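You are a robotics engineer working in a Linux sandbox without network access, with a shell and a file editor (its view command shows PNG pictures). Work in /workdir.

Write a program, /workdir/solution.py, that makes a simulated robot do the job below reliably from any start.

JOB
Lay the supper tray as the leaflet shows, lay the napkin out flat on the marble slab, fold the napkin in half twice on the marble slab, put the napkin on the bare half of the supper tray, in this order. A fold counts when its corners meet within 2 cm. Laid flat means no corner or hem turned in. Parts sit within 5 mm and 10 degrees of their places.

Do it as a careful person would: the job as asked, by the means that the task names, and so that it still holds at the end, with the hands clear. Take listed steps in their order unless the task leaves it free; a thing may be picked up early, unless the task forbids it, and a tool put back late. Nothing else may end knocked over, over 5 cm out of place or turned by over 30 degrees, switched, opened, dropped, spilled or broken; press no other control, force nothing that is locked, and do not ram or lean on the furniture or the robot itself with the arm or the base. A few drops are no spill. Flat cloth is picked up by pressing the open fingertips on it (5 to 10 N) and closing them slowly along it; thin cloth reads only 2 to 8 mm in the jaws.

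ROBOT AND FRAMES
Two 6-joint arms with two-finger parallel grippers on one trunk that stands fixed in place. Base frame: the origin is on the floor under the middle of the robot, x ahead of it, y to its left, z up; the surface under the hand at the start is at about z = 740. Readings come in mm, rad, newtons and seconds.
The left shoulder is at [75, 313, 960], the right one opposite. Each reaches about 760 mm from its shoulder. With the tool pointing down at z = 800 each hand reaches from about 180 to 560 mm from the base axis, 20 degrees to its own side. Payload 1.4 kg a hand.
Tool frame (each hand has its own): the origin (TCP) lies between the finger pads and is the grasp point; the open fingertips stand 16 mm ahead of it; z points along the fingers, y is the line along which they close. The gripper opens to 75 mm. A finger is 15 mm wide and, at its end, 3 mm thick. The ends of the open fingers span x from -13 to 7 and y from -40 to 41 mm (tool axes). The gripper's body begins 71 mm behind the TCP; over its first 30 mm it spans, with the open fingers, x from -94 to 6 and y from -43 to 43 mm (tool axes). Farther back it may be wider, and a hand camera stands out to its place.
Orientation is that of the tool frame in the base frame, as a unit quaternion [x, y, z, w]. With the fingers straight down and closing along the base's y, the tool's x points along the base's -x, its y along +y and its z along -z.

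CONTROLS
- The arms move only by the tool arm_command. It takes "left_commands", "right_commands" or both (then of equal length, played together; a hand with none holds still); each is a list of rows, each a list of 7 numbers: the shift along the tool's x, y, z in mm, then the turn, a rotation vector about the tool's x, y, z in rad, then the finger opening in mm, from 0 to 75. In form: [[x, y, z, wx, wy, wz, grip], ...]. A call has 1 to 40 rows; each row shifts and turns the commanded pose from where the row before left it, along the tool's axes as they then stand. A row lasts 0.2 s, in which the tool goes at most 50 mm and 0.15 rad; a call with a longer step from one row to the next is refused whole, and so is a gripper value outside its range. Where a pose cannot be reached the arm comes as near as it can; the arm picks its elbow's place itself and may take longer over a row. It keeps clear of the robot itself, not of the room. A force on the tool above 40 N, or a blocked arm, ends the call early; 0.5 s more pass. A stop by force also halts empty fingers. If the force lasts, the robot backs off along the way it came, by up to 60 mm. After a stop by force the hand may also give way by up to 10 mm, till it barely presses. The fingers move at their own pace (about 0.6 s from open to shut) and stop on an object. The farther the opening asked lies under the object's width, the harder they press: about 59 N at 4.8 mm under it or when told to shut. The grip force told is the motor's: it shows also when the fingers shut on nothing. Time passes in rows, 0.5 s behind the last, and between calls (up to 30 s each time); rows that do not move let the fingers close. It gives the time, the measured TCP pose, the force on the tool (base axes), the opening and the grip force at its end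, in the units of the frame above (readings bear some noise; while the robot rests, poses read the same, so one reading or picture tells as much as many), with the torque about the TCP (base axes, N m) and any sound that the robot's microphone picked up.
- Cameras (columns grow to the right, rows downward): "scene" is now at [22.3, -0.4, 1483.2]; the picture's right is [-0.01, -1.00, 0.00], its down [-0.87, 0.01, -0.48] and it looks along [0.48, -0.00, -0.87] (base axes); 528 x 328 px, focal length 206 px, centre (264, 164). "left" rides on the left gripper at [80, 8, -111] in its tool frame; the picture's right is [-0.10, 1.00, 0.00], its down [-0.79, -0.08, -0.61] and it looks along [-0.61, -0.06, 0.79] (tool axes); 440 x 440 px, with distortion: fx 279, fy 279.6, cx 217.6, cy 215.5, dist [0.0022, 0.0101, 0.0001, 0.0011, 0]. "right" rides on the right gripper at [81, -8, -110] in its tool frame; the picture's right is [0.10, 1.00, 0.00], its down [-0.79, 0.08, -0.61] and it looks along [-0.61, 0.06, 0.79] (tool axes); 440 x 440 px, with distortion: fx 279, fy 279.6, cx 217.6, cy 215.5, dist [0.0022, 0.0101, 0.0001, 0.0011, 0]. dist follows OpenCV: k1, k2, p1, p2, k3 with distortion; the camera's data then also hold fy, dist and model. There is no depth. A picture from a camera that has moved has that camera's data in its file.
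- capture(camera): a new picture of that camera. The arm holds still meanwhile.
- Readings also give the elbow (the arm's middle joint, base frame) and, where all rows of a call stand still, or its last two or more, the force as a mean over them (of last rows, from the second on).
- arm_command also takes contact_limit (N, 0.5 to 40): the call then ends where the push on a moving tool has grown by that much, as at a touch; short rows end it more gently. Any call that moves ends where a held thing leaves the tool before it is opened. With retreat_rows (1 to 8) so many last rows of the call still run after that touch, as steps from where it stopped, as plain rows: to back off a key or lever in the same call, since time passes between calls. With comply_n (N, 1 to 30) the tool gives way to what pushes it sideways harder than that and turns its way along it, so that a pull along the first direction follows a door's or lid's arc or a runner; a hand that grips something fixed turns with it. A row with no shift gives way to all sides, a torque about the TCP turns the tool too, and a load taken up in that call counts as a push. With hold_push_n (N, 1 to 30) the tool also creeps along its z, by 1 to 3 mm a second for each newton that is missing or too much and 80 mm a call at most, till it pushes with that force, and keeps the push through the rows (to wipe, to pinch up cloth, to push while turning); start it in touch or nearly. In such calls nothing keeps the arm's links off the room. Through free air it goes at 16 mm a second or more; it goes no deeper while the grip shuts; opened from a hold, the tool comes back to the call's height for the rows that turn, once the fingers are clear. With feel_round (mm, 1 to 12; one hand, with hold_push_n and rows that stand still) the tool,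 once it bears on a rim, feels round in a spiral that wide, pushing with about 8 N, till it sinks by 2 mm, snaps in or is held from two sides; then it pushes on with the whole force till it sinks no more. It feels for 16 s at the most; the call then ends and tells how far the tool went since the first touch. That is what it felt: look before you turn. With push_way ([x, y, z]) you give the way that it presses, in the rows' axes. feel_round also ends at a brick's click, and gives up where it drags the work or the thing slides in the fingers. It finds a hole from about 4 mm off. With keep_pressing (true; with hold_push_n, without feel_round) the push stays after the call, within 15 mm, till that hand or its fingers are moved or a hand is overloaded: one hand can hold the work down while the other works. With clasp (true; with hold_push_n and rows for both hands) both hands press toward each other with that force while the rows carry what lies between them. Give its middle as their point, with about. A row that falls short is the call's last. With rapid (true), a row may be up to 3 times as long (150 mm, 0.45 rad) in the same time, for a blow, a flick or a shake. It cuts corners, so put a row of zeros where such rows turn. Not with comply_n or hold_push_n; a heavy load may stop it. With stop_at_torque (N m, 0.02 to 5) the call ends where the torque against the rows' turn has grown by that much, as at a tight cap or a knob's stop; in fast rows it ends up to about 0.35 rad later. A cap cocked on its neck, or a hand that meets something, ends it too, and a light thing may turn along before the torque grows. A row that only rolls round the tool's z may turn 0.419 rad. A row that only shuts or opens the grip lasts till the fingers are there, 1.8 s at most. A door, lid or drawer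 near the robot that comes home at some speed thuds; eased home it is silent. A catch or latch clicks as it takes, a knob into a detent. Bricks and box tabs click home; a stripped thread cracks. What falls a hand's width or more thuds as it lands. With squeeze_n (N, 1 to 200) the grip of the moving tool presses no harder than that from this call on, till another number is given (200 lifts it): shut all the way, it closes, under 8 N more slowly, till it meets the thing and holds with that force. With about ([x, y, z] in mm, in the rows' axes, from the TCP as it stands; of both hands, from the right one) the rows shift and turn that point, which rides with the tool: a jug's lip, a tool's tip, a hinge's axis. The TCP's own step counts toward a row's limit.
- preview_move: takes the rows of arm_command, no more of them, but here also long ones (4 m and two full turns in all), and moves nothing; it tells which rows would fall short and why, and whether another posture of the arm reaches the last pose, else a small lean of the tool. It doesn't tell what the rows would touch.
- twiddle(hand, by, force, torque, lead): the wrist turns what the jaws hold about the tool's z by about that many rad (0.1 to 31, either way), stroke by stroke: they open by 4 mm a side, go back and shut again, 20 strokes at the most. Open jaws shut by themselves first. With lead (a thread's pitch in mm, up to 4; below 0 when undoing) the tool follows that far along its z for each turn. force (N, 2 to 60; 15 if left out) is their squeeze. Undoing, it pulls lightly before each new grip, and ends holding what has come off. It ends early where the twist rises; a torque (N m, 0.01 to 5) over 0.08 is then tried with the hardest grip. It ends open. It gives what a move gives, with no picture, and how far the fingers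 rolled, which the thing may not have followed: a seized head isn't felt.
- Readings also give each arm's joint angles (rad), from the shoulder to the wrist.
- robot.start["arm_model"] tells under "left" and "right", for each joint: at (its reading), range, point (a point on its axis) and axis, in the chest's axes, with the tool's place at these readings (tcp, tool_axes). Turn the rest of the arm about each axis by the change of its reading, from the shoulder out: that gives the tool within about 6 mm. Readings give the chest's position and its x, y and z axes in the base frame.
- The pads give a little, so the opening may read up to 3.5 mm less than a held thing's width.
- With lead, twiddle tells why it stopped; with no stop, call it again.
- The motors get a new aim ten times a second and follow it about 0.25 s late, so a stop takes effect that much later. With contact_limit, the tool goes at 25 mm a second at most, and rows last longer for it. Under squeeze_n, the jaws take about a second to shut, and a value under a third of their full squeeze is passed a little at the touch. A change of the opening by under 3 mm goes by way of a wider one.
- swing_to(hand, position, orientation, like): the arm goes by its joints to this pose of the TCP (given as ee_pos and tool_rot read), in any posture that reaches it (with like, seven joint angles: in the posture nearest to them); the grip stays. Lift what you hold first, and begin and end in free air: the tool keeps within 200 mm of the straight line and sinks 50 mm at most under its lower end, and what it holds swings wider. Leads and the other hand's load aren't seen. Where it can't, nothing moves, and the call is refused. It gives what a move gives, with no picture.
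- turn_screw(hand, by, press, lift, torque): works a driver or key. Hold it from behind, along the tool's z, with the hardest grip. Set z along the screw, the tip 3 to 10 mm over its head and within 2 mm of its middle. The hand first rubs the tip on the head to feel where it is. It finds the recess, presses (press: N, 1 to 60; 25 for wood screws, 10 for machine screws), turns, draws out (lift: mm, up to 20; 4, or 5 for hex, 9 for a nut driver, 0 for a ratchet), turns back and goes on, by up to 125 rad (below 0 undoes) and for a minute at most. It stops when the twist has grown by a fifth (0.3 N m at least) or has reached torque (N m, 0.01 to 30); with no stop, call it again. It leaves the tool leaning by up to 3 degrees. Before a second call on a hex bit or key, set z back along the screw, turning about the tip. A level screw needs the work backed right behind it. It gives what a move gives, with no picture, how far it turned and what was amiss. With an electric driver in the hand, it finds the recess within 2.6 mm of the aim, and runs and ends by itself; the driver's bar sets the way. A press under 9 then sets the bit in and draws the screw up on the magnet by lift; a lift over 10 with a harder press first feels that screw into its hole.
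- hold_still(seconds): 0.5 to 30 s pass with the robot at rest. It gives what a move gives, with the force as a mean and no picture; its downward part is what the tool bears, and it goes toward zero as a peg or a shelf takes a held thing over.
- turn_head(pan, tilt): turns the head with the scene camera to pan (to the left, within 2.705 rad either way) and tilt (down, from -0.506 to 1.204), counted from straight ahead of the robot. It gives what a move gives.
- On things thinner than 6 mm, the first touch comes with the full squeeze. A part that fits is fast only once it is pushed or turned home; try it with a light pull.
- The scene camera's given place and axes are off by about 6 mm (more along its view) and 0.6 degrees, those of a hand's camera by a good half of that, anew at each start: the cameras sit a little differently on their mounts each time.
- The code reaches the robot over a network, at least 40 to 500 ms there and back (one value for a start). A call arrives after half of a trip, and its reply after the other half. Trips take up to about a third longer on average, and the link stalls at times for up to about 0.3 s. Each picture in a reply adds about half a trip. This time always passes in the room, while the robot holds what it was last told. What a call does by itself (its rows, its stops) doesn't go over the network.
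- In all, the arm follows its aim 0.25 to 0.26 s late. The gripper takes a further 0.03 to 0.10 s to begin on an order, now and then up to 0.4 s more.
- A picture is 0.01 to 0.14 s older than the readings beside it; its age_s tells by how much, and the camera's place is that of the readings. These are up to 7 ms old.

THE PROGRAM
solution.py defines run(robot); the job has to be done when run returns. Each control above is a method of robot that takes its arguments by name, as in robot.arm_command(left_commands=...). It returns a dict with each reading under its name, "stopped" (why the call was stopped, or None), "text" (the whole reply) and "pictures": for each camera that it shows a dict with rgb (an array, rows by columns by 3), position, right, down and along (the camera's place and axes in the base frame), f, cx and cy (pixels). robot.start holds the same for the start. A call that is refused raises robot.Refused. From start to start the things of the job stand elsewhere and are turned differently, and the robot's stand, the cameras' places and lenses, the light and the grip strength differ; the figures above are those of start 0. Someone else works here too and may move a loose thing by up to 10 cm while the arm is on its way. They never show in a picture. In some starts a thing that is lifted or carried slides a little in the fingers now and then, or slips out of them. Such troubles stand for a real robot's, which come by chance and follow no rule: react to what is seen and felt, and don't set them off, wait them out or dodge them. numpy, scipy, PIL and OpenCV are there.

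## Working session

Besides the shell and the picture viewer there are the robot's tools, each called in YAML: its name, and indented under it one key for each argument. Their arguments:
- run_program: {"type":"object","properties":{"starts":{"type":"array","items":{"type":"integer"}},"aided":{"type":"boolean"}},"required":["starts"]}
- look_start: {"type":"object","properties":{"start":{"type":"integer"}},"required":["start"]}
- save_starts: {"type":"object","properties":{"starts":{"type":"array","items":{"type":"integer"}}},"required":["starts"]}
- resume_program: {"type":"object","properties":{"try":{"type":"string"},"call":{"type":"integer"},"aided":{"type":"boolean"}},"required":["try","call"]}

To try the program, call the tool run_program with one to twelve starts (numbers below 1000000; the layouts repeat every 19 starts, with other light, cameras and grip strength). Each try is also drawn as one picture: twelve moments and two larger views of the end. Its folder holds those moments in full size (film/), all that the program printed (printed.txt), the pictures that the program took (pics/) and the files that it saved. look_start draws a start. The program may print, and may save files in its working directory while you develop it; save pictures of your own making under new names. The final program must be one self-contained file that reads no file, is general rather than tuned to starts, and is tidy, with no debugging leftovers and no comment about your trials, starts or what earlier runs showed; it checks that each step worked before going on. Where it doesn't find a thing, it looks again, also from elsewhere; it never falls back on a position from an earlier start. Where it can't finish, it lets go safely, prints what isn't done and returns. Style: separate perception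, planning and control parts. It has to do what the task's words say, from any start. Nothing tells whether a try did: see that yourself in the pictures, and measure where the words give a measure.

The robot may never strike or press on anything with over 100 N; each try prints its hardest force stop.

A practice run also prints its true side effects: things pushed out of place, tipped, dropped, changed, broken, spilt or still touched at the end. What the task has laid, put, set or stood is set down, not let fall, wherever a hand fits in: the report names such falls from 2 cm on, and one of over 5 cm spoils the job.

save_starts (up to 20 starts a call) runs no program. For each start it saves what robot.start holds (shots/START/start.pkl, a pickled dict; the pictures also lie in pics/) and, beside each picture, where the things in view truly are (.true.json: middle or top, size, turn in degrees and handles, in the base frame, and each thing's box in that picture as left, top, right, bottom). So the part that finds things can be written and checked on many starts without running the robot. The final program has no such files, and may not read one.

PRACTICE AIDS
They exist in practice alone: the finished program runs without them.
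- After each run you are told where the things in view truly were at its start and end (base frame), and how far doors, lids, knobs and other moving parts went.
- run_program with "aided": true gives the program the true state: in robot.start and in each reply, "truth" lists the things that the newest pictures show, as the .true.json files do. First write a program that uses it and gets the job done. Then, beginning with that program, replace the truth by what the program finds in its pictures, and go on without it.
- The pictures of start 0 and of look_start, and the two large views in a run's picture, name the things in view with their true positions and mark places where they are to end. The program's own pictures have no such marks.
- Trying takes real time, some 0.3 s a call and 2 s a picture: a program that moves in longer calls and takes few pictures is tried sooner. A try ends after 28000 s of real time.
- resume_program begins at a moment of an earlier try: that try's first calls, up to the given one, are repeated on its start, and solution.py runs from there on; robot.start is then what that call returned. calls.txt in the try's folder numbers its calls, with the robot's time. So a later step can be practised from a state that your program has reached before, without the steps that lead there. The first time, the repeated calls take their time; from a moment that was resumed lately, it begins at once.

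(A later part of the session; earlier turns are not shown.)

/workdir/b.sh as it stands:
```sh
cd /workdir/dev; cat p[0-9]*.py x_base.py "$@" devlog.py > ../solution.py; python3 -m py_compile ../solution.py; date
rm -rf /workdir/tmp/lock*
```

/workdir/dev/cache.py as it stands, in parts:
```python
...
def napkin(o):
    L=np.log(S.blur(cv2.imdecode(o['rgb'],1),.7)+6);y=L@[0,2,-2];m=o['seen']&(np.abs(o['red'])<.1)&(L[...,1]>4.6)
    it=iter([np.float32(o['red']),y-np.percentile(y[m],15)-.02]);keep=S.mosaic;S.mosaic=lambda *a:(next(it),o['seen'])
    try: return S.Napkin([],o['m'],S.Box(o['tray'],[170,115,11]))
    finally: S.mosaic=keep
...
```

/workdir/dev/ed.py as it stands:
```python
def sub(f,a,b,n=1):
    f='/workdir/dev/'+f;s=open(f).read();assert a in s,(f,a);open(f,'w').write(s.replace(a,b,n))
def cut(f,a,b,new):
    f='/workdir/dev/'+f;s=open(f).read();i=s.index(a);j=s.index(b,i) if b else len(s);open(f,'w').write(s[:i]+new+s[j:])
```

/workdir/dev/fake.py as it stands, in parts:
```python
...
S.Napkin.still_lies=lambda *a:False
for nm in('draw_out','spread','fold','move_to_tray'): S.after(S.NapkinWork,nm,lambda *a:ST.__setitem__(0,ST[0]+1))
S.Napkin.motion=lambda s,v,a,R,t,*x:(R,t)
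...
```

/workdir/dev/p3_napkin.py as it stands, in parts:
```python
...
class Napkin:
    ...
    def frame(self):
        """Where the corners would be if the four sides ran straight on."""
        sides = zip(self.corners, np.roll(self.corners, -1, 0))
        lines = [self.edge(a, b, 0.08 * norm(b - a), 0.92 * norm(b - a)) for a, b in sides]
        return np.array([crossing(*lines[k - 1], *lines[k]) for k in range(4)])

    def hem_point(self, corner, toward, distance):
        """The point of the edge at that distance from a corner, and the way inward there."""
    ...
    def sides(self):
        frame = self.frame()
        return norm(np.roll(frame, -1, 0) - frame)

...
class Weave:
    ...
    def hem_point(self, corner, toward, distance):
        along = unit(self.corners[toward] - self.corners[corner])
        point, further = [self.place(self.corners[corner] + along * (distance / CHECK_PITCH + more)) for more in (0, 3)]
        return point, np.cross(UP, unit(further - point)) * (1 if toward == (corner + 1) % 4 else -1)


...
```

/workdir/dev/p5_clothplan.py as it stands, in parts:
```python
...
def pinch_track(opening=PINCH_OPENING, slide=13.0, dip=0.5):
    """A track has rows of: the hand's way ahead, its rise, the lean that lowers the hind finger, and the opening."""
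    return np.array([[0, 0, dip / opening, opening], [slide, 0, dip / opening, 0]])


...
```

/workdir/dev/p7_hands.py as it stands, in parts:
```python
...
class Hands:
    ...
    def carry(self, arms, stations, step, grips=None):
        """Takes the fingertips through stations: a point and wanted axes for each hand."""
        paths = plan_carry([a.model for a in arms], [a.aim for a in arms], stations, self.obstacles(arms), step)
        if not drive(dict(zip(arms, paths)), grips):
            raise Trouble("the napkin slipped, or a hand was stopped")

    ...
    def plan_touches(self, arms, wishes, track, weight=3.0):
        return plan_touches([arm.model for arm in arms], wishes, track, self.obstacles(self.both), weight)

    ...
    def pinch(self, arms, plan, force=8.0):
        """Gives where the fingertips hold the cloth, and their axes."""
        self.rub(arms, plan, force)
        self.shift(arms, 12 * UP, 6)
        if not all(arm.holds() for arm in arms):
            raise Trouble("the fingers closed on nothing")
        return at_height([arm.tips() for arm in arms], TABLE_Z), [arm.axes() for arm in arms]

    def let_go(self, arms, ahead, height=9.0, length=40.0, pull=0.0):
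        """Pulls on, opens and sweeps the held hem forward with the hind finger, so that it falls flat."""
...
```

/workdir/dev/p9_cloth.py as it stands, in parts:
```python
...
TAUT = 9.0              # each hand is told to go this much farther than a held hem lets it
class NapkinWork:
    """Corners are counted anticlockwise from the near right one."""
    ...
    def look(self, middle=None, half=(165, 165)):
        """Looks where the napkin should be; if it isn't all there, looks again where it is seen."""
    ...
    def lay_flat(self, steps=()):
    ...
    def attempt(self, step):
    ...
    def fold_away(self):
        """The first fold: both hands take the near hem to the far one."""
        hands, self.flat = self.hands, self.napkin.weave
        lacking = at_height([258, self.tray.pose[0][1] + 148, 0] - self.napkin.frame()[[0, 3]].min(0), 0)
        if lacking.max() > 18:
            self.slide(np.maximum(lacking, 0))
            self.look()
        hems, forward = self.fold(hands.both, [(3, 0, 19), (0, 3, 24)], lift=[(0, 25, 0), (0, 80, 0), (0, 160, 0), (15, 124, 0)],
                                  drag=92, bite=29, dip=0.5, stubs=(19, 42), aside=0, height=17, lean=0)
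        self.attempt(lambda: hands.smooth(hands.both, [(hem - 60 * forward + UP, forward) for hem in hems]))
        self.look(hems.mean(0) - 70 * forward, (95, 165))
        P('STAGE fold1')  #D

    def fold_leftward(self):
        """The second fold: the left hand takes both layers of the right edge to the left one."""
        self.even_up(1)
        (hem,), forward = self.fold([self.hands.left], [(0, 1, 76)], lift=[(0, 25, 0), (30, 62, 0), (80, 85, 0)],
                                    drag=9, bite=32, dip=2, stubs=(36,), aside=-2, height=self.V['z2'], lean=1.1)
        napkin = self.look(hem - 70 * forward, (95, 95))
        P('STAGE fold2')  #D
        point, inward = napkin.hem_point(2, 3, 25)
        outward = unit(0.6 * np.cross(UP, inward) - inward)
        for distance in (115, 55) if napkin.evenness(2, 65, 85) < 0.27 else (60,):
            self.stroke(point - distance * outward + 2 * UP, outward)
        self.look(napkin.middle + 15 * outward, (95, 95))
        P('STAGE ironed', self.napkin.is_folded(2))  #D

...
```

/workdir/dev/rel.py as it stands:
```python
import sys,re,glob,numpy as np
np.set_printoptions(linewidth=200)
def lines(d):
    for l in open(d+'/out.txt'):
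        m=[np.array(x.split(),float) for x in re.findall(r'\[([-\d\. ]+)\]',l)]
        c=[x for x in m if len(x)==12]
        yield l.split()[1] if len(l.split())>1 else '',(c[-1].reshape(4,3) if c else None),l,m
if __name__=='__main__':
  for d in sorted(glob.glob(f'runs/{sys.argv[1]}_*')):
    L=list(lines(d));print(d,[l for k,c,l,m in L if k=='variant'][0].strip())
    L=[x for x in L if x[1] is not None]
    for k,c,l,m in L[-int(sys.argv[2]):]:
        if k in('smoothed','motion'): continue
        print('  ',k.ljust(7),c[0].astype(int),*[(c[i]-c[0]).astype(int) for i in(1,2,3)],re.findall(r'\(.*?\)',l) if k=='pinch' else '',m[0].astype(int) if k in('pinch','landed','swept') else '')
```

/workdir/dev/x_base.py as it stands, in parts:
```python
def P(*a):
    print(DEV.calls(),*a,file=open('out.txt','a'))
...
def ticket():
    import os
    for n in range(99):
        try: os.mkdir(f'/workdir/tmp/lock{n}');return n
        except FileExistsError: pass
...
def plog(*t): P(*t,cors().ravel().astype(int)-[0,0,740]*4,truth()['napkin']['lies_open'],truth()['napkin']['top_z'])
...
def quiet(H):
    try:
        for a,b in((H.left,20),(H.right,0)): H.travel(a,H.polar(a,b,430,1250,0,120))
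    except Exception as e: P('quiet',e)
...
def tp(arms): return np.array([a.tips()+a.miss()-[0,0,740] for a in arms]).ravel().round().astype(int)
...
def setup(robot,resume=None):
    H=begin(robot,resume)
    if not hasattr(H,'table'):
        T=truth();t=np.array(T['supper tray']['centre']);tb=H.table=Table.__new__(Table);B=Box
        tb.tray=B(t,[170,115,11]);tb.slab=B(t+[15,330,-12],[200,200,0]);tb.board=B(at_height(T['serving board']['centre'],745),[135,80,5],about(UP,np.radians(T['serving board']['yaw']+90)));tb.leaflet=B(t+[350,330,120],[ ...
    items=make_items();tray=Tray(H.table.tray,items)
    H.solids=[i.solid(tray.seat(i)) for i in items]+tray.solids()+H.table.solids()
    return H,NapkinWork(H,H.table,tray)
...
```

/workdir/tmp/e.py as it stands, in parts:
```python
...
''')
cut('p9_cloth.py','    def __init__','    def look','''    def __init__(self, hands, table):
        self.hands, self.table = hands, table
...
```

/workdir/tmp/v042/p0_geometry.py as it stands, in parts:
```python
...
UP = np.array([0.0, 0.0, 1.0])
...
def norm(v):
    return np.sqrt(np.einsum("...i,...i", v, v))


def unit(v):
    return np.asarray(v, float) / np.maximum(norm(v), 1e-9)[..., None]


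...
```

```bash
cd /workdir/dev
python3 - <<'E'
from ed import *
sub('p9_cloth.py',"stubs=(19, 42), aside=0","stubs=(19, 35), aside=4")
sub('p9_cloth.py',"bite=32, dip=2, stubs=(36,), aside=-2, height=self.V['z2']","bite=33, dip=2, stubs=(35,), aside=-2, height=25")
E
cat > x_hang.py <<'E'

n=ticket()
NapkinWork.even_up=lambda *a:0
def rehang(s,kind,bite,dip,full):
    hands,N=s.hands,s.napkin
    arms=hands.both if kind=='two' else [hands.left]
    P('REHANG',kind,bite,dip,full)
    if kind=='corner':
        fr=N.frame();inward=unit(fr[2]-fr[0]);hems=[(fr[0],inward)];L=175
    else:
        hems=[N.hem_point(*t) for t in ([(3,0,18),(0,3,18)] if kind=='two' else [(0,1,kind)])];inward=unit(sum(h[1] for h in hems));L=120
    wishes=[(p+(bite/2-8)*i,i,None) for p,i in hems]
    starts,held=hands.pinch(arms,hands.plan_touches(arms,wishes,pinch_track(bite+16,bite/2+4,dip)),9)
    ends=starts+TAUT*np.linspace(1,-1,len(arms))[:,None]*(len(arms)-1)*np.cross(UP,inward)
    go=lambda *path:hands.carry(arms,[[(e+d*inward+z*UP,a) for e,a in zip(ends,held)] for d,z in path],12)
    if full: go((0,25),(25,.7*L),(.7*L,L+30),(L+40,L+30))
    else: go((0,25),(20,.55*L),(.45*L,.8*L))
    arms[0].look();plog('hung',tp(arms))
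    if full: go((L+38,L+8),(L-23,L-16),(L/2-10,L/2),(0,12))
    else: go((.25*L,.6*L),(-25,12))
    hands.let_go(arms,-inward,12 if kind=='two' else 17,34)
    s.look(N.middle,(95,165 if kind=='two' else 95));P('STAGE hang')
def run(robot):
    H,W=setup(robot);P('variant',n)
    def until(step,k):
        for _ in range(3):
            if W.attempt(step): return
            W.look(W.napkin.middle)
    try:
        W.lay_flat();until(W.fold_away,1)
        if n%2:
            for k in range(3):
                if np.abs(W.napkin.sides()-[146,288,146,288]).max()<35: until(lambda:rehang(W,'two',*[(22,1.5,1),(30,1.5,1),(26,1.5,0)][(n//2+k)%3]),1)
        if np.abs(W.napkin.sides()-[146,288,146,288]).max()<25:
            until(W.fold_leftward,2)
            for k in range(2 if n%2 else 4):
                if np.abs(W.napkin.sides()-146).max()<35: until(lambda:rehang(W,*[(72,26,2.5,1),('corner',40,2.5,1),(72,36,2.5,1),(85,31,2.5,0)][(n//2+k)%4]),2)
    finally: quiet(H)
E
cd ..; sh b.sh x_hang.py; sed -i "s/^for nm in('draw_out'/S.NapkinWork.V=dict(fence=0,z2=25)\nfor nm in('draw_out'/" dev/fake.py; time python3 dev/fake.py 8 3 2 7
```

```text
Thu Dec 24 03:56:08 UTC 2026
real time 19 cpu 19 MB 299
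8 ['13 [(2.5, -39, 0', '28 [(2.5, 88, -14), (2.5, 120, 10', '60 [(2.5, -22, 20), (2.5, -22, -9', '88 [(2.5, -89, 5), (2.5, 90, 5', '123 [(2.5, 0, 0', '153 [(2.5, 0, 0', '173 [(2.5, -45, 0', '193 [(2.5, 0, 0', '213 [(2.5, 0, 0'] 

real time 19 cpu 38 MB 305
3 ['13 [(2.5, -38, 0', '28 [(2.5, 88, 0), (2.5, 105, 40', '60 [(2.5, 0, 15), (2.5, 52, 15', '88 [(2.5, 90, 0), (2.5, 89, 35', '123 [(2.5, 0, 0', '153 [(2.5, 0, 0', '173 [(2.5, -44, 0', '193 [(2.5, 0, 0', '213 [(2.5, 0, 0'] 

real time 20 cpu 58 MB 306
2 ['13 [(2.5, -39, 0', '28 [(2.5, 88, -4), (2.5, 98, 35', '60 [(2.5, 0, 15), (2.5, 52, 15', '88 [(2.5, 90, 0), (2.5, 90, 35', '123 [(2.5, 0, 0', '153 [(2.5, 0, 0', '173 [(2.5, -45, 0', '193 [(2.5, 0, 0', '213 [(2.5, 0, 0'] 

real time 20 cpu 78 MB 306
7 ['13 [(2.5, -38, 0', '28 [(2.5, 88, 0), (2.5, 105, 40', '60 [(2.5, 0, 10), (2.5, -44, -5', '88 [(2.5, 90, 0), (2.5, 90, 35', '123 [(2.5, 0, 0', '153 [(2.5, 0, 0', '173 [(2.5, -44, 0', '193 [(2.5, 0, 0', '213 [(2.5, 0, 0'] 

real	1m18.133s
user	1m13.843s
sys	0m4.380s
```

```bash
cd /workdir; mkdir tmp/lock0; python3 dev/fake.py 2 8; rm -rf tmp/lock*
```

```text
real time 22 cpu 23 MB 293
2 ['13 [(2.5, -39, 0', '28 [(2.5, 88, -4), (2.5, 98, 35', '60 [(2.5, 0, 15), (2.5, 52, 15', '88 [(2.5, 90, 0), (2.5, 90, 35', '126 [(2.5, 89, 0), (2.5, 90, 10', '154 [(2.5, 89, 0), (2.5, 90, 10', '182 [(2.5, 89, 0), (2.5, 90, 10', '207 [(2.5, 0, 0', '237 [(2.5, 0, 0', '257 [(2.5, -45, 0'] 

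real time 21 cpu 43 MB 310
8 ['13 [(2.5, -39, 0', '28 [(2.5, 88, -14), (2.5, 120, 10', '60 [(2.5, -22, 20), (2.5, -22, -9', '88 [(2.5, -89, 5), (2.5, 90, 5', '126 [(2.5, 89, 0), (2.5, 90, 5', '154 [(2.5, -90, 5), (2.5, 90, 5', '183 [(2.5, 89, 0), (2.5, 90, 5', '206 [(2.5, 0, 0', '236 [(2.5, 0, 0', '256 [(2.5, -45, 0'] 
```

run_program:
  starts: [344,345,349,350,363,364,368,369,382,383,387,388]
  aided: true

```text
start 344: the program ran to its end; ended at 676 s after 280 calls; force stops 0; side effects: none; picture: runs/048_start344/film.png
truly, at the start (base frame, mm): pudding cup middle [499.0, 589.0, 767.0], turned 72.0 degrees; cream bottle middle [296.0, 707.0, 790.0], turned -2.0 degrees; cinnamon shaker middle [398.0, 713.0, 769.0], turned -132.0 degrees; pudding spoon middle [219.0, 666.0, 765.0], turned -108.0 degrees; napkin middle [332.0, 313.0, 758.0], its own corners [[353.0, 391.0, 741.0], [363.0, 266.0, 741.0], [296.0, 211.0, 741.0], [219.0, 359.0, 741.0]], 32% lying open; bare half of the supper tray top [286.0, 0.0, 748.0], turned -90.0 degrees; supper tray middle [350.0, 0.0, 752.0], turned -90.0 degrees; serving board middle [309.0, 633.0, 750.0], turned -108.0 degrees
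truly, at the end (base frame, mm): pudding cup middle [499.0, 589.0, 767.0], turned 72.0 degrees; cream bottle middle [296.0, 707.0, 790.0], turned -2.0 degrees; cinnamon shaker middle [398.0, 713.0, 769.0], turned -132.0 degrees; pudding spoon middle [219.0, 666.0, 765.0], turned -108.0 degrees; napkin middle [379.0, 330.0, 744.0], its own corners [[445.0, 409.0, 742.0], [440.0, 385.0, 741.0], [449.0, 399.0, 746.0], [453.0, 357.0, 741.0]], 27% lying open; marble slab top [365.0, 330.0, 740.0], turned -90.0 degrees; bare half of the supper tray top [286.0, 0.0, 748.0], turned -90.0 degrees
truly, parts that move: left lid clip turns from 0 (shut) to 70 (open) degrees: 70 at the start, 70 to 70 on the way, 70 at the end
real time 1335 cpu 30 MB 468

start 345: the program ran to its end; ended at 582 s after 244 calls; force stops 0; side effects: none; picture: runs/048_start345/film.png
truly, at the start (base frame, mm): pudding cup middle [571.0, 608.0, 767.0], turned 56.0 degrees; cream bottle middle [408.0, 746.0, 759.0], turned -171.0 degrees; cinnamon shaker middle [337.0, 726.0, 755.0], turned 12.0 degrees; pudding spoon middle [305.0, 595.0, 765.0], turned -79.0 degrees; napkin middle [382.0, 313.0, 758.0], its own corners [[403.0, 391.0, 741.0], [413.0, 266.0, 741.0], [347.0, 211.0, 741.0], [270.0, 359.0, 741.0]], 32% lying open; bare half of the supper tray top [336.0, 0.0, 748.0], turned -90.0 degrees; supper tray middle [400.0, 0.0, 752.0], turned -90.0 degrees; serving board middle [399.0, 609.0, 750.0], turned -79.0 degrees
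truly, at the end (base frame, mm): pudding cup middle [571.0, 608.0, 767.0], turned 56.0 degrees; cream bottle middle [408.0, 746.0, 759.0], turned -171.0 degrees; cinnamon shaker middle [337.0, 726.0, 755.0], turned 12.0 degrees; pudding spoon middle [305.0, 595.0, 765.0], turned -79.0 degrees; napkin middle [376.0, 374.0, 754.0], its own corners [[434.0, 444.0, 746.0], [424.0, 412.0, 741.0], [419.0, 409.0, 746.0], [410.0, 436.0, 755.0]], 21% lying open; marble slab top [415.0, 330.0, 740.0], turned -90.0 degrees; bare half of the supper tray top [336.0, 0.0, 748.0], turned -90.0 degrees
truly, parts that move: left lid clip turns from 0 (shut) to 70 (open) degrees: 70 at the start, 70 to 70 on the way, 70 at the end; right lid clip turns from 0 (shut) to 70 (open) degrees: 70 at the start, 70 to 70 on the way, 70 at the end; little cooker dial turns from 0 (shut) to 180 (open) degrees: 0 at the start, 0 to 0 on the way, 0 at the end
real time 1177 cpu 27 MB 483

start 349: the program ran to its end; ended at 682 s after 305 calls; force stops 0; side effects: none; picture: runs/048_start349/film.png
truly, at the start (base frame, mm): pudding cup middle [439.0, 497.0, 777.0], turned -133.0 degrees; cream bottle middle [298.0, 679.0, 780.0], turned -99.0 degrees; cinnamon shaker middle [463.0, 595.0, 779.0], turned 175.0 degrees; pudding spoon middle [234.0, 567.0, 765.0], turned -93.0 degrees; napkin middle [332.0, 263.0, 758.0], its own corners [[353.0, 341.0, 741.0], [363.0, 216.0, 741.0], [297.0, 161.0, 741.0], [220.0, 309.0, 741.0]], 32% lying open; marble slab top [365.0, 280.0, 740.0], turned -90.0 degrees; bare half of the supper tray top [286.0, -50.0, 748.0], turned -90.0 degrees; supper tray middle [350.0, -50.0, 752.0], turned -90.0 degrees; serving board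 middle [329.0, 559.0, 750.0], turned -93.0 degrees
truly, at the end (base frame, mm): pudding cup middle [515.0, 503.0, 768.0], turned -92.0 degrees; cream bottle middle [298.0, 679.0, 780.0], turned -99.0 degrees; cinnamon shaker middle [463.0, 596.0, 779.0], turned 175.0 degrees; pudding spoon middle [234.0, 567.0, 765.0], turned -92.0 degrees; napkin middle [371.0, 407.0, 747.0], its own corners [[466.0, 439.0, 741.0], [458.0, 456.0, 741.0], [385.0, 521.0, 755.0], [407.0, 485.0, 755.0]], 32% lying open; marble slab top [365.0, 280.0, 740.0], turned -90.0 degrees; bare half of the supper tray top [286.0, -50.0, 748.0], turned -90.0 degrees
truly, parts that move: left lid clip turns from 0 (shut) to 70 (open) degrees: 70 at the start, 70 to 70 on the way, 70 at the end; little cooker dial turns from 0 (shut) to 180 (open) degrees: 0 at the start, 0 to 0 on the way, 0 at the end
real time 1418 cpu 30 MB 482

start 350: the program ran to its end; ended at 609 s after 261 calls; force stops 0; side effects: none; picture: runs/048_start350/film.png
truly, at the start (base frame, mm): pudding cup middle [359.0, 544.0, 767.0], turned 29.0 degrees; cinnamon shaker middle [448.0, 400.0, 779.0], turned -92.0 degrees; pudding spoon middle [258.0, 385.0, 765.0], turned -85.0 degrees; napkin middle [332.0, 113.0, 758.0], its own corners [[353.0, 191.0, 741.0], [363.0, 66.0, 741.0], [297.0, 11.0, 741.0], [220.0, 159.0, 741.0]], 32% lying open; marble slab top [365.0, 130.0, 740.0], turned -90.0 degrees; bare half of the supper tray top [286.0, -200.0, 748.0], turned -90.0 degrees; serving board middle [352.0, 391.0, 750.0], turned -85.0 degrees; supper tray middle [350.0, -200.0, 752.0], turned -90.0 degrees
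truly, at the end (base frame, mm): pudding cup middle [359.0, 544.0, 767.0], turned 29.0 degrees; cream bottle middle [171.0, 486.0, 780.0], turned -167.0 degrees; cinnamon shaker middle [455.0, 435.0, 765.0], turned -15.0 degrees; pudding spoon middle [258.0, 388.0, 765.0], turned -92.0 degrees; napkin middle [398.0, 228.0, 744.0], its own corners [[464.0, 307.0, 741.0], [456.0, 311.0, 743.0], [456.0, 307.0, 751.0], [466.0, 276.0, 743.0]], 27% lying open; marble slab top [365.0, 130.0, 740.0], turned -90.0 degrees; bare half of the supper tray top [286.0, -200.0, 748.0], turned -90.0 degrees
truly, parts that move: left lid clip turns from 0 (shut) to 70 (open) degrees: 70 at the start, 70 to 70 on the way, 70 at the end
real time 1272 cpu 29 MB 486

start 363: the program ran to its end; ended at 764 s after 324 calls; force stops 0; side effects: none; picture: runs/048_start363/film.png
truly, at the start (base frame, mm): pudding cup middle [500.0, 589.0, 767.0], turned 71.0 degrees; cream bottle middle [296.0, 707.0, 790.0], turned -2.0 degrees; cinnamon shaker middle [398.0, 712.0, 769.0], turned -132.0 degrees; pudding spoon middle [220.0, 666.0, 765.0], turned -108.0 degrees; napkin middle [332.0, 313.0, 758.0], its own corners [[353.0, 391.0, 741.0], [363.0, 266.0, 741.0], [297.0, 211.0, 741.0], [220.0, 359.0, 741.0]], 32% lying open; marble slab top [365.0, 330.0, 740.0], turned -90.0 degrees; bare half of the supper tray top [286.0, 0.0, 748.0], turned -90.0 degrees; supper tray middle [350.0, 0.0, 752.0], turned -90.0 degrees; serving board middle [309.0, 633.0, 750.0], turned -108.0 degrees
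truly, at the end (base frame, mm): pudding cup middle [500.0, 589.0, 767.0], turned 71.0 degrees; cream bottle middle [296.0, 707.0, 790.0], turned -2.0 degrees; cinnamon shaker middle [398.0, 712.0, 769.0], turned -132.0 degrees; pudding spoon middle [220.0, 666.0, 765.0], turned -108.0 degrees; napkin middle [350.0, 363.0, 746.0], its own corners [[416.0, 438.0, 742.0], [365.0, 431.0, 741.0], [350.0, 465.0, 745.0], [396.0, 434.0, 750.0]], 29% lying open; marble slab top [365.0, 330.0, 740.0], turned -90.0 degrees; bare half of the supper tray top [286.0, 0.0, 748.0], turned -90.0 degrees
truly, parts that move: left lid clip turns from 0 (shut) to 70 (open) degrees: 70 at the start, 70 to 70 on the way, 70 at the end
real time 1512 cpu 34 MB 472

start 364: the program ran to its end; ended at 657 s after 288 calls; force stops 0; side effects: none; picture: runs/048_start364/film.png
truly, at the start (base frame, mm): pudding cup middle [571.0, 608.0, 767.0], turned 56.0 degrees; cream bottle middle [408.0, 746.0, 759.0], turned -171.0 degrees; cinnamon shaker middle [336.0, 726.0, 755.0], turned 12.0 degrees; pudding spoon middle [304.0, 595.0, 765.0], turned -79.0 degrees; napkin middle [382.0, 313.0, 758.0], its own corners [[403.0, 391.0, 741.0], [413.0, 266.0, 741.0], [346.0, 211.0, 741.0], [269.0, 359.0, 741.0]], 32% lying open; marble slab top [415.0, 330.0, 740.0], turned -90.0 degrees; bare half of the supper tray top [336.0, 0.0, 748.0], turned -90.0 degrees; supper tray middle [400.0, 0.0, 752.0], turned -90.0 degrees; serving board middle [398.0, 609.0, 750.0], turned -79.0 degrees
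truly, at the end (base frame, mm): pudding cup middle [571.0, 608.0, 767.0], turned 56.0 degrees; cream bottle middle [408.0, 746.0, 759.0], turned -171.0 degrees; cinnamon shaker middle [336.0, 726.0, 755.0], turned 12.0 degrees; pudding spoon middle [304.0, 595.0, 765.0], turned -79.0 degrees; napkin middle [352.0, 396.0, 745.0], its own corners [[415.0, 475.0, 745.0], [399.0, 478.0, 743.0], [398.0, 474.0, 754.0], [421.0, 445.0, 742.0]], 26% lying open; marble slab top [415.0, 330.0, 740.0], turned -90.0 degrees; bare half of the supper tray top [336.0, 0.0, 748.0], turned -90.0 degrees
truly, parts that move: left lid clip turns from 0 (shut) to 70 (open) degrees: 70 at the start, 70 to 70 on the way, 70 at the end; right lid clip turns from 0 (shut) to 70 (open) degrees: 70 at the start, 70 to 70 on the way, 70 at the end; little cooker dial turns from 0 (shut) to 180 (open) degrees: 0 at the start, 0 to 0 on the way, 0 at the end
real time 1321 cpu 32 MB 480

start 368: the program did not end by itself; ended at 515 s after 225 calls; force stops 0; side effects: supper napkin is still touched; picture: runs/048_start368/film.png
truly, at the start (base frame, mm): pudding cup middle [439.0, 497.0, 777.0], turned -133.0 degrees; cream bottle middle [298.0, 679.0, 780.0], turned -99.0 degrees; cinnamon shaker middle [463.0, 595.0, 779.0], turned 175.0 degrees; pudding spoon middle [234.0, 567.0, 765.0], turned -93.0 degrees; napkin middle [332.0, 263.0, 758.0], its own corners [[353.0, 341.0, 741.0], [363.0, 216.0, 741.0], [297.0, 161.0, 741.0], [220.0, 309.0, 741.0]], 32% lying open; marble slab top [365.0, 280.0, 740.0], turned -90.0 degrees; bare half of the supper tray top [286.0, -50.0, 748.0], turned -90.0 degrees; supper tray middle [350.0, -50.0, 752.0],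 turned -90.0 degrees; serving board middle [329.0, 559.0, 750.0], turned -93.0 degrees
truly, at the end (base frame, mm): pudding cup middle [514.0, 499.0, 768.0], turned -93.0 degrees; cream bottle middle [298.0, 679.0, 780.0], turned -99.0 degrees; cinnamon shaker middle [463.0, 595.0, 779.0], turned 175.0 degrees; pudding spoon middle [234.0, 567.0, 765.0], turned -93.0 degrees; napkin middle [345.0, 294.0, 745.0], its own corners [[372.0, 451.0, 741.0], [369.0, 443.0, 745.0], [429.0, 180.0, 768.0], [424.0, 181.0, 754.0]], 46% lying open; marble slab top [365.0, 280.0, 740.0], turned -90.0 degrees; bare half of the supper tray top [286.0, -50.0, 748.0], turned -90.0 degrees; daisy pitcher middle [425.0, -448.0, 800.0], turned -90.0 degrees; left lid clip middle [385.0, -560.0, 833.0], turned to 70.0 degrees (shut 0.0, open 70.0); supper tray middle [350.0, -50.0, 752.0], turned -90.0 degrees; coaster middle [275.0, -445.0, 743.0], turned -90.0 degrees; little crock middle [385.0, -670.0, 811.0], turned -90.0 degrees; supper tray leaflet middle [689.0, 327.0, 873.0], turned -75.0 degrees; little cooker dial middle [283.0, -670.0, 777.0], turned to 0.0 degrees (shut 0.0, open 180.0); little slow cooker middle [357.0, -670.0, 788.0], turned -90.0 degrees; serving board middle [329.0, 559.0, 750.0], turned -93.0 degrees
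truly, parts that move: left lid clip turns from 0 (shut) to 70 (open) degrees: 70 at the start, 70 to 70 on the way, 70 at the end; right lid clip turns from 0 (shut) to 70 (open) degrees: 70 at the start, 70 to 70 on the way, 70 at the end; little cooker dial turns from 0 (shut) to 180 (open) degrees: 0 at the start, 0 to 0 on the way, 0 at the end

start 369: the program ran to its end; ended at 767 s after 294 calls; force stops 0; side effects: none; picture: runs/048_start369/film.png
truly, at the start (base frame, mm): pudding cup middle [359.0, 544.0, 767.0], turned 29.0 degrees; cinnamon shaker middle [448.0, 401.0, 779.0], turned -92.0 degrees; pudding spoon middle [257.0, 385.0, 765.0], turned -85.0 degrees; napkin middle [332.0, 113.0, 758.0], its own corners [[353.0, 191.0, 741.0], [363.0, 66.0, 741.0], [297.0, 11.0, 741.0], [220.0, 159.0, 741.0]], 32% lying open; marble slab top [365.0, 130.0, 740.0], turned -90.0 degrees; bare half of the supper tray top [286.0, -200.0, 748.0], turned -90.0 degrees; supper tray middle [350.0, -200.0, 752.0], turned -90.0 degrees; serving board middle [352.0, 391.0, 750.0], turned -85.0 degrees
truly, at the end (base frame, mm): pudding cup middle [359.0, 544.0, 767.0], turned 29.0 degrees; cinnamon shaker middle [448.0, 401.0, 779.0], turned -92.0 degrees; pudding spoon middle [264.0, 387.0, 765.0], turned -94.0 degrees; napkin middle [356.0, 213.0, 748.0], its own corners [[413.0, 250.0, 741.0], [406.0, 296.0, 741.0], [383.0, 299.0, 759.0], [431.0, 269.0, 741.0]], 26% lying open; marble slab top [365.0, 130.0, 740.0], turned -90.0 degrees
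truly, parts that move: left lid clip turns from 0 (shut) to 70 (open) degrees: 70 at the start, 70 to 70 on the way, 70 at the end
real time 1511 cpu 32 MB 470

start 382: the program ran to its end; ended at 666 s after 256 calls; force stops 0; side effects: none; picture: runs/048_start382/film.png
truly, at the start (base frame, mm): pudding cup middle [500.0, 589.0, 767.0], turned 71.0 degrees; cream bottle middle [296.0, 707.0, 790.0], turned -2.0 degrees; cinnamon shaker middle [398.0, 712.0, 769.0], turned -132.0 degrees; pudding spoon middle [220.0, 666.0, 765.0], turned -108.0 degrees; napkin middle [332.0, 313.0, 758.0], its own corners [[353.0, 391.0, 741.0], [363.0, 266.0, 741.0], [297.0, 211.0, 741.0], [220.0, 359.0, 741.0]], 32% lying open; marble slab top [365.0, 330.0, 740.0], turned -90.0 degrees; bare half of the supper tray top [286.0, 0.0, 748.0], turned -90.0 degrees; supper tray middle [350.0, 0.0, 752.0], turned -90.0 degrees; serving board middle [309.0, 633.0, 750.0], turned -108.0 degrees
truly, at the end (base frame, mm): pudding cup middle [500.0, 589.0, 767.0], turned 71.0 degrees; cream bottle middle [296.0, 707.0, 790.0], turned -2.0 degrees; cinnamon shaker middle [398.0, 712.0, 769.0], turned -132.0 degrees; pudding spoon middle [220.0, 666.0, 765.0], turned -108.0 degrees; napkin middle [385.0, 360.0, 748.0], its own corners [[447.0, 396.0, 741.0], [460.0, 421.0, 741.0], [451.0, 452.0, 741.0], [450.0, 424.0, 742.0]], 29% lying open; marble slab top [365.0, 330.0, 740.0], turned -90.0 degrees
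truly, parts that move: left lid clip turns from 0 (shut) to 70 (open) degrees: 70 at the start, 70 to 70 on the way, 70 at the end
real time 1245 cpu 27 MB 472

start 383: the program ran to its end; ended at 642 s after 243 calls; force stops 0; side effects: none; picture: runs/048_start383/film.png
truly, at the start (base frame, mm): pudding cup middle [571.0, 608.0, 767.0], turned 56.0 degrees; cream bottle middle [408.0, 746.0, 759.0], turned -171.0 degrees; cinnamon shaker middle [337.0, 726.0, 755.0], turned 12.0 degrees; pudding spoon middle [305.0, 595.0, 765.0], turned -79.0 degrees; napkin middle [382.0, 313.0, 758.0], its own corners [[403.0, 391.0, 741.0], [413.0, 266.0, 741.0], [347.0, 211.0, 741.0], [270.0, 359.0, 741.0]], 32% lying open; marble slab top [415.0, 330.0, 740.0], turned -90.0 degrees; bare half of the supper tray top [336.0, 0.0, 748.0], turned -90.0 degrees; supper tray middle [400.0, 0.0, 752.0], turned -90.0 degrees; serving board middle [399.0, 609.0, 750.0], turned -79.0 degrees; coaster middle [325.0, -395.0, 743.0], turned -90.0 degrees
truly, at the end (base frame, mm): pudding cup middle [571.0, 608.0, 767.0], turned 56.0 degrees; cream bottle middle [408.0, 746.0, 759.0], turned -171.0 degrees; cinnamon shaker middle [337.0, 726.0, 755.0], turned 12.0 degrees; pudding spoon middle [305.0, 595.0, 765.0], turned -79.0 degrees; napkin middle [380.0, 333.0, 746.0], its own corners [[448.0, 375.0, 741.0], [414.0, 405.0, 741.0], [432.0, 429.0, 752.0], [437.0, 394.0, 744.0]], 27% lying open; marble slab top [415.0, 330.0, 740.0], turned -90.0 degrees; bare half of the supper tray top [336.0, 0.0, 748.0], turned -90.0 degrees
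truly, parts that move: left lid clip turns from 0 (shut) to 70 (open) degrees: 70 at the start, 70 to 70 on the way, 70 at the end; right lid clip turns from 0 (shut) to 70 (open) degrees: 70 at the start, 70 to 70 on the way, 70 at the end; little cooker dial turns from 0 (shut) to 180 (open) degrees: 0 at the start, 0 to 0 on the way, 0 at the end
real time 1323 cpu 27 MB 466

start 387: the program ran to its end; ended at 628 s after 284 calls; force stops 0; side effects: none; picture: runs/048_start387/film.png
truly, at the start (base frame, mm): pudding cup middle [439.0, 497.0, 777.0], turned -133.0 degrees; cream bottle middle [298.0, 679.0, 780.0], turned -99.0 degrees; cinnamon shaker middle [463.0, 595.0, 779.0], turned 175.0 degrees; pudding spoon middle [234.0, 567.0, 765.0], turned -93.0 degrees; napkin middle [332.0, 263.0, 758.0], its own corners [[353.0, 341.0, 741.0], [363.0, 216.0, 741.0], [297.0, 161.0, 741.0], [220.0, 309.0, 741.0]], 32% lying open; marble slab top [365.0, 280.0, 740.0], turned -90.0 degrees; bare half of the supper tray top [286.0, -50.0, 748.0], turned -90.0 degrees; supper tray middle [350.0, -50.0, 752.0], turned -90.0 degrees; serving board middle [329.0, 559.0, 750.0], turned -93.0 degrees
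truly, at the end (base frame, mm): pudding cup middle [514.0, 476.0, 768.0], turned -92.0 degrees; cream bottle middle [298.0, 679.0, 780.0], turned -99.0 degrees; cinnamon shaker middle [464.0, 596.0, 779.0], turned 175.0 degrees; pudding spoon middle [234.0, 567.0, 765.0], turned -92.0 degrees; napkin middle [409.0, 381.0, 758.0], its own corners [[506.0, 416.0, 754.0], [482.0, 413.0, 747.0], [451.0, 414.0, 783.0], [499.0, 407.0, 766.0]], 20% lying open; marble slab top [365.0, 280.0, 740.0], turned -90.0 degrees; bare half of the supper tray top [286.0, -50.0, 748.0], turned -90.0 degrees
truly, parts that move: left lid clip turns from 0 (shut) to 70 (open) degrees: 70 at the start, 70 to 70 on the way, 70 at the end
real time 1393 cpu 31 MB 455

start 388: the program ran to its end; ended at 503 s after 232 calls; force stops 0; side effects: none; picture: runs/048_start388/film.png
truly, at the start (base frame, mm): pudding cup middle [359.0, 544.0, 767.0], turned 29.0 degrees; cream bottle middle [171.0, 486.0, 780.0], turned -167.0 degrees; cinnamon shaker middle [448.0, 400.0, 779.0], turned -92.0 degrees; pudding spoon middle [258.0, 385.0, 765.0], turned -85.0 degrees; napkin middle [332.0, 113.0, 758.0], its own corners [[353.0, 191.0, 741.0], [363.0, 66.0, 741.0], [297.0, 11.0, 741.0], [220.0, 159.0, 741.0]], 32% lying open; marble slab top [365.0, 130.0, 740.0], turned -90.0 degrees; bare half of the supper tray top [286.0, -200.0, 748.0], turned -90.0 degrees; supper tray middle [350.0, -200.0, 752.0], turned -90.0 degrees; serving board middle [352.0, 391.0, 750.0], turned -85.0 degrees
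truly, at the end (base frame, mm): pudding cup middle [359.0, 544.0, 767.0], turned 29.0 degrees; cream bottle middle [171.0, 486.0, 780.0], turned -167.0 degrees; pudding spoon middle [258.0, 385.0, 765.0], turned -85.0 degrees; napkin middle [379.0, 183.0, 747.0], its own corners [[464.0, 246.0, 741.0], [436.0, 269.0, 741.0], [402.0, 258.0, 742.0], [404.0, 274.0, 741.0]], 29% lying open; marble slab top [365.0, 130.0, 740.0], turned -90.0 degrees; bare half of the supper tray top [286.0, -200.0, 748.0], turned -90.0 degrees
truly, parts that move: left lid clip turns from 0 (shut) to 70 (open) degrees: 70 at the start, 70 to 70 on the way, 70 at the end
real time 1009 cpu 25 MB 489
```

```bash
cd /workdir; cat > dev/t_hang.py <<'E'
import sys,glob,re,numpy as np
sys.path.insert(0,'/workdir/dev')
from rel import lines
f=lambda v:'('+','.join(f'{int(x)}' for x in v)+')'
for d in sorted(glob.glob(f'/workdir/runs/{sys.argv[1]}_*')):
    I=None;o=d[23:];two=True
    for k,c,l,m in lines(d):
        if c is not None: C=c
        if k=='STAGE' and 'flat' in l and I is None: I=np.argsort(np.arctan2(*(C-C.mean(0))[:,1::-1].T)%(2*np.pi));continue
        if I is None: continue
        c=C[I];two=np.linalg.norm(c[0]-c[3])>180
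        s=f(c[1]-c[0])+f(c[2]-c[3]) if two else ''.join(f((c[i]-c[0])[:3 if k=='hung' else 2]) for i in(1,2,3))
        if k=='REHANG': o+='\n     '+' '.join(l.split()[2:])
        if k=='pinch': o+=' p'+'/'.join(re.findall(r'\((.*?),',l))
        if k=='TROUBLE': o+=' !'+l.split('TROUBLE')[1].strip()[:18]
        if k=='hung': o+=' h'+s
        if k=='STAGE': o+=' '+l.split()[2]+s
    print(o)
E
python3 dev/t_hang.py 048; cd dev; python3 sv.py 048 fold1,hang:0 105 175 1 4 $(cd ../runs; for d in 048*; do grep -q "REHANG two" $d/out.txt && echo ${d#048_start}; done)
```

```text
344 p1.5/1.8 fold1(-5,7,0)(8,11,0) p2.2 fold2(-4,6)(-22,-3)(-16,-10) ironed(-5,6)(-5,3)(-3,-3)
     72 26 2.5 1 p2.4 h(6,4,-1)(2,17,2)(-26,25,21) hang(-4,6)(-5,6)(-27,-19)
     corner 40 2.5 1 p2.2 h(-12,8,-8)(-19,23,4)(1,30,24) hang(-13,11)(-16,28)(-22,14)
     72 36 2.5 1 p3.1 h(-5,-8,14)(11,5,15)(9,-5,39) hang(-3,-19)(6,-5)(9,-29)
     85 31 2.5 0 p2.4 h(-4,-22,1)(5,-7,4)(8,-52,17) hang(-5,-24)(4,-10)(8,-52)
345 p1.6/1.9 fold1(-5,8,2)(5,8,9) p2.2 fold2(-5,6)(-5,6)(-13,1) ironed(-4,6)(-3,6)(-5,3)
     72 36 2.5 1 p2.8 h(-7,6,-7)(-11,8,-4)(-26,18,10) hang(-8,8)(-7,6)(-22,-3)
     85 31 2.5 0 p7.8 h(-9,7,0)(-7,5,0)(-15,-8,5) hang(-8,7)(-6,5)(-16,-11)
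     72 26 2.5 1 p7.8 h(-7,-64,-19)(-18,-54,-18)(-26,2,11) hang(-10,-32)(-15,-35)(-24,-8)
349 p1.6/2.1 fold1(5,2,0)(14,1,9)
     two 30 1.5 1 p8.5/2.1 h(17,-13,16)(22,3,-6) hang(-10,1,1)(-4,-1,-1)
     two 26 1.5 0 p2.1/2.1 h(-11,1,1)(-4,-4,0) hang(-10,-1,1)(-9,-9,-3)
     two 22 1.5 1 p2.1/1.8 h(0,-2,15)(49,2,12) hang(-11,1,1)(55,-26,5) p1.8 !the fingers hold o p2.1 fold2(-10,0)(-20,28)(-71,-15) ironed(-10,-1)(-17,3)(-43,3)
     corner 40 2.5 1 p2.1 h(-12,12,-5)(-61,69,-2)(-36,61,15) hang(-8,17)(-81,82)(-59,46)
350 p1.6/1.6 fold1(-1,1,1)(-4,-8,3) p2.4 fold2(-1,0)(-14,4)(-3,-16) ironed(0,0)(-1,5)(13,-11)
     72 26 2.5 1 p2.3 h(-5,2,-2)(-2,17,-1)(10,14,24) hang(-1,3)(-4,3)(12,-16)
     corner 40 2.5 1 p2.5 h(0,3,-4)(8,21,8)(17,2,15) hang(1,6)(-11,8)(-3,-13)
     72 36 2.5 1 p2.5 h(-8,10,0)(-1,25,18)(5,22,37) hang(-7,4)(-5,-4)(2,-24)
     85 31 2.5 0 p2.0 h(-8,3,2)(-9,1,9)(1,-24,1) hang(-8,4)(-8,0)(2,-31)
363 p1.8/1.8 fold1(16,-6,-2)(15,8,-1)
     two 30 1.5 1 p2.4/2.1 h(0,0,-2)(33,2,-16) hang(0,5,0)(28,8,7)
     two 26 1.5 0 p2.4/2.1 h(-4,5,0)(55,3,-2) hang(-11,8,0)(27,12,5)
     two 22 1.5 1 p2.1/1.8 h(-5,17,23)(35,-1,-38) hang(-18,11,1)(28,14,6) p2.4 fold2(-16,10)(-1,-1)(-25,-22) ironed(-15,9)(2,5)(-3,-2)
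     72 26 2.5 1 p2.1 h(-11,10,-5)(4,29,3)(4,31,27) hang(-17,9)(-7,6)(0,-13)
     corner 40 2.5 1 p2.1 h(-40,14,-15)(-59,24,1)(-7,29,18) hang(-51,-7)(-66,27)(-20,-4)
364 p1.6/1.8 fold1(5,2,1)(-2,-3,1)
     two 26 1.5 0 p9.7/2.1 h(-3,-3,1)(-15,-13,-9) hang(-4,-4,0)(-20,-12,-4)
     two 22 1.5 1 p2.3/1.8 h(9,-2,12)(23,-12,26) hang(-5,-5,-1)(-23,-17,-5)
     two 30 1.5 1 p2.3/2.1 h(-2,3,24)(10,-7,24) hang(-15,-2,-3)(-25,-10,-3) p2.3 fold2(-16,-2)(-10,-7)(19,-29) ironed(-15,-2)(-10,-7)(21,-29)
     corner 40 2.5 1 p2.3 h(-18,18,10)(-1,18,16)(25,-12,14) hang(-21,12)(-16,-1)(16,-28)
     72 36 2.5 1 p2.3 h(-15,-3,-4)(-16,4,2)(9,-6,32) hang(-16,3)(-17,-1)(6,-30)
368 p1.7/1.7 fold1(-75,2,8)(30,25,-6)
     two 22 1.5 1 p1.7/1.4 h(-3,-2,-11)(3,-9,-14) hang(2,2,2)(15,-5,5)
     two 30 1.5 1 p2.2/2.2 h(3,-11,4)(42,-28,13) hang(0,-6,5)(5,-13,3)
     two 26 1.5 0 p2.0/2.2 h(3,-12,4)(1,-12,-3) hang(-2,-8,4)(-2,-15,3) p2.5
369 p1.8/1.8 fold1(-5,12,0)(10,4,1)
     two 26 1.5 0 p7.5/2.2 h(-6,12,0)(8,4,0) hang(-9,15,-1)(6,4,0)
     two 22 1.5 1 p2.0/2.2 h(3,18,19)(0,3,-3) hang(-13,14,-2)(6,4,-1)
     two 30 1.5 1 p2.5/2.5 h(-3,1,13)(10,-10,50) hang(-9,-2,-2)(-19,-10,-2) p2.8 fold2(-8,-3)(-43,9)(-20,-6) ironed(-7,-4)(-42,9)(-12,-2)
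     72 36 2.5 1 p2.8 h(-3,28,11)(-30,46,7)(13,36,51) hang(-4,33)(-24,55)(23,22)
     85 31 2.5 0 p2.2 h(4,46,0)(-18,57,1)(19,8,0) hang(-7,46)(-30,49)(18,19)
382 p1.7/1.7 fold1(1,9,0)(11,12,-2) p2.4 fold2(1,8)(1,4)(-15,10) ironed(0,8)(1,6)(-5,10)
     corner 40 2.5 1 p2.4 h(8,10,-9)(0,26,-6)(9,40,-4) hang(28,18)(25,29)(19,34)
     72 36 2.5 1 p2.7 h(15,-1,-21)(-2,2,-45)(0,15,-8) hang(13,25)(4,56)(3,28)
383 p1.8/1.6 fold1(22,-1,1)(23,18,-10) p2.4 fold2(22,3)(29,3)(6,2) ironed(21,3)(29,16)(21,10)
     corner 40 2.5 1 p2.4 h(-16,14,-13)(-21,35,-15)(-19,45,1) hang(-19,19)(-12,51)(-24,39)
     72 36 2.5 1 p2.4 h(-16,2,-19)(-2,29,-32)(-13,26,-20) hang(-27,19)(-9,43)(-18,31)
     85 31 2.5 0 p2.2 h(-33,24,-4)(-18,52,4)(-19,31,2) hang(-34,30)(-16,54)(-11,19)
387 p1.6/1.6 fold1(-1,2,0)(7,4,5)
     two 22 1.5 1 p2.2/1.9 h(4,5,20)(39,4,-1) hang(-12,6,-3)(2,4,2)
     two 30 1.5 1 p2.6/8.0 h(7,-8,15)(15,0,19) hang(-12,-4,-2)(-17,-6,-5)
     two 26 1.5 0 p2.6/2.2 h(-5,-13,4)(-25,-15,-1) hang(-10,-11,-1)(-22,-13,-8) p2.2 fold2(-8,-12)(0,-21)(24,-38) ironed(-7,-12)(0,-12)(25,-38)
     72 26 2.5 1 p2.6 h(-15,8,8)(4,30,11)(33,-1,55) hang(-15,17)(2,24)(27,-24)
     corner 40 2.5 1 p1.9 h(-10,-6,21)(-21,-1,24)(25,27,36) hang(-24,-3)(-55,-2)(-7,-9)
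388 p1.8/1.8 fold1(-5,3,2)(13,11,-2) p3.2 fold2(-6,3)(-8,5)(-18,-1) ironed(-5,1)(-6,4)(-13,5)
     85 31 2.5 0 p7.2 h(-5,1,0)(-6,2,1)(-10,-7,3) hang(-5,1)(-6,3)(-11,-9)
     72 26 2.5 1 p2.2 h(-8,15,-5)(-11,24,-3)(-20,29,20) hang(-18,9)(-22,9)(-16,-14)
     corner 40 2.5 1 p2.0 h(-26,29,-13)(-53,43,8)(-30,71,16) hang(-28,23)(-62,12)(-60,28)
```

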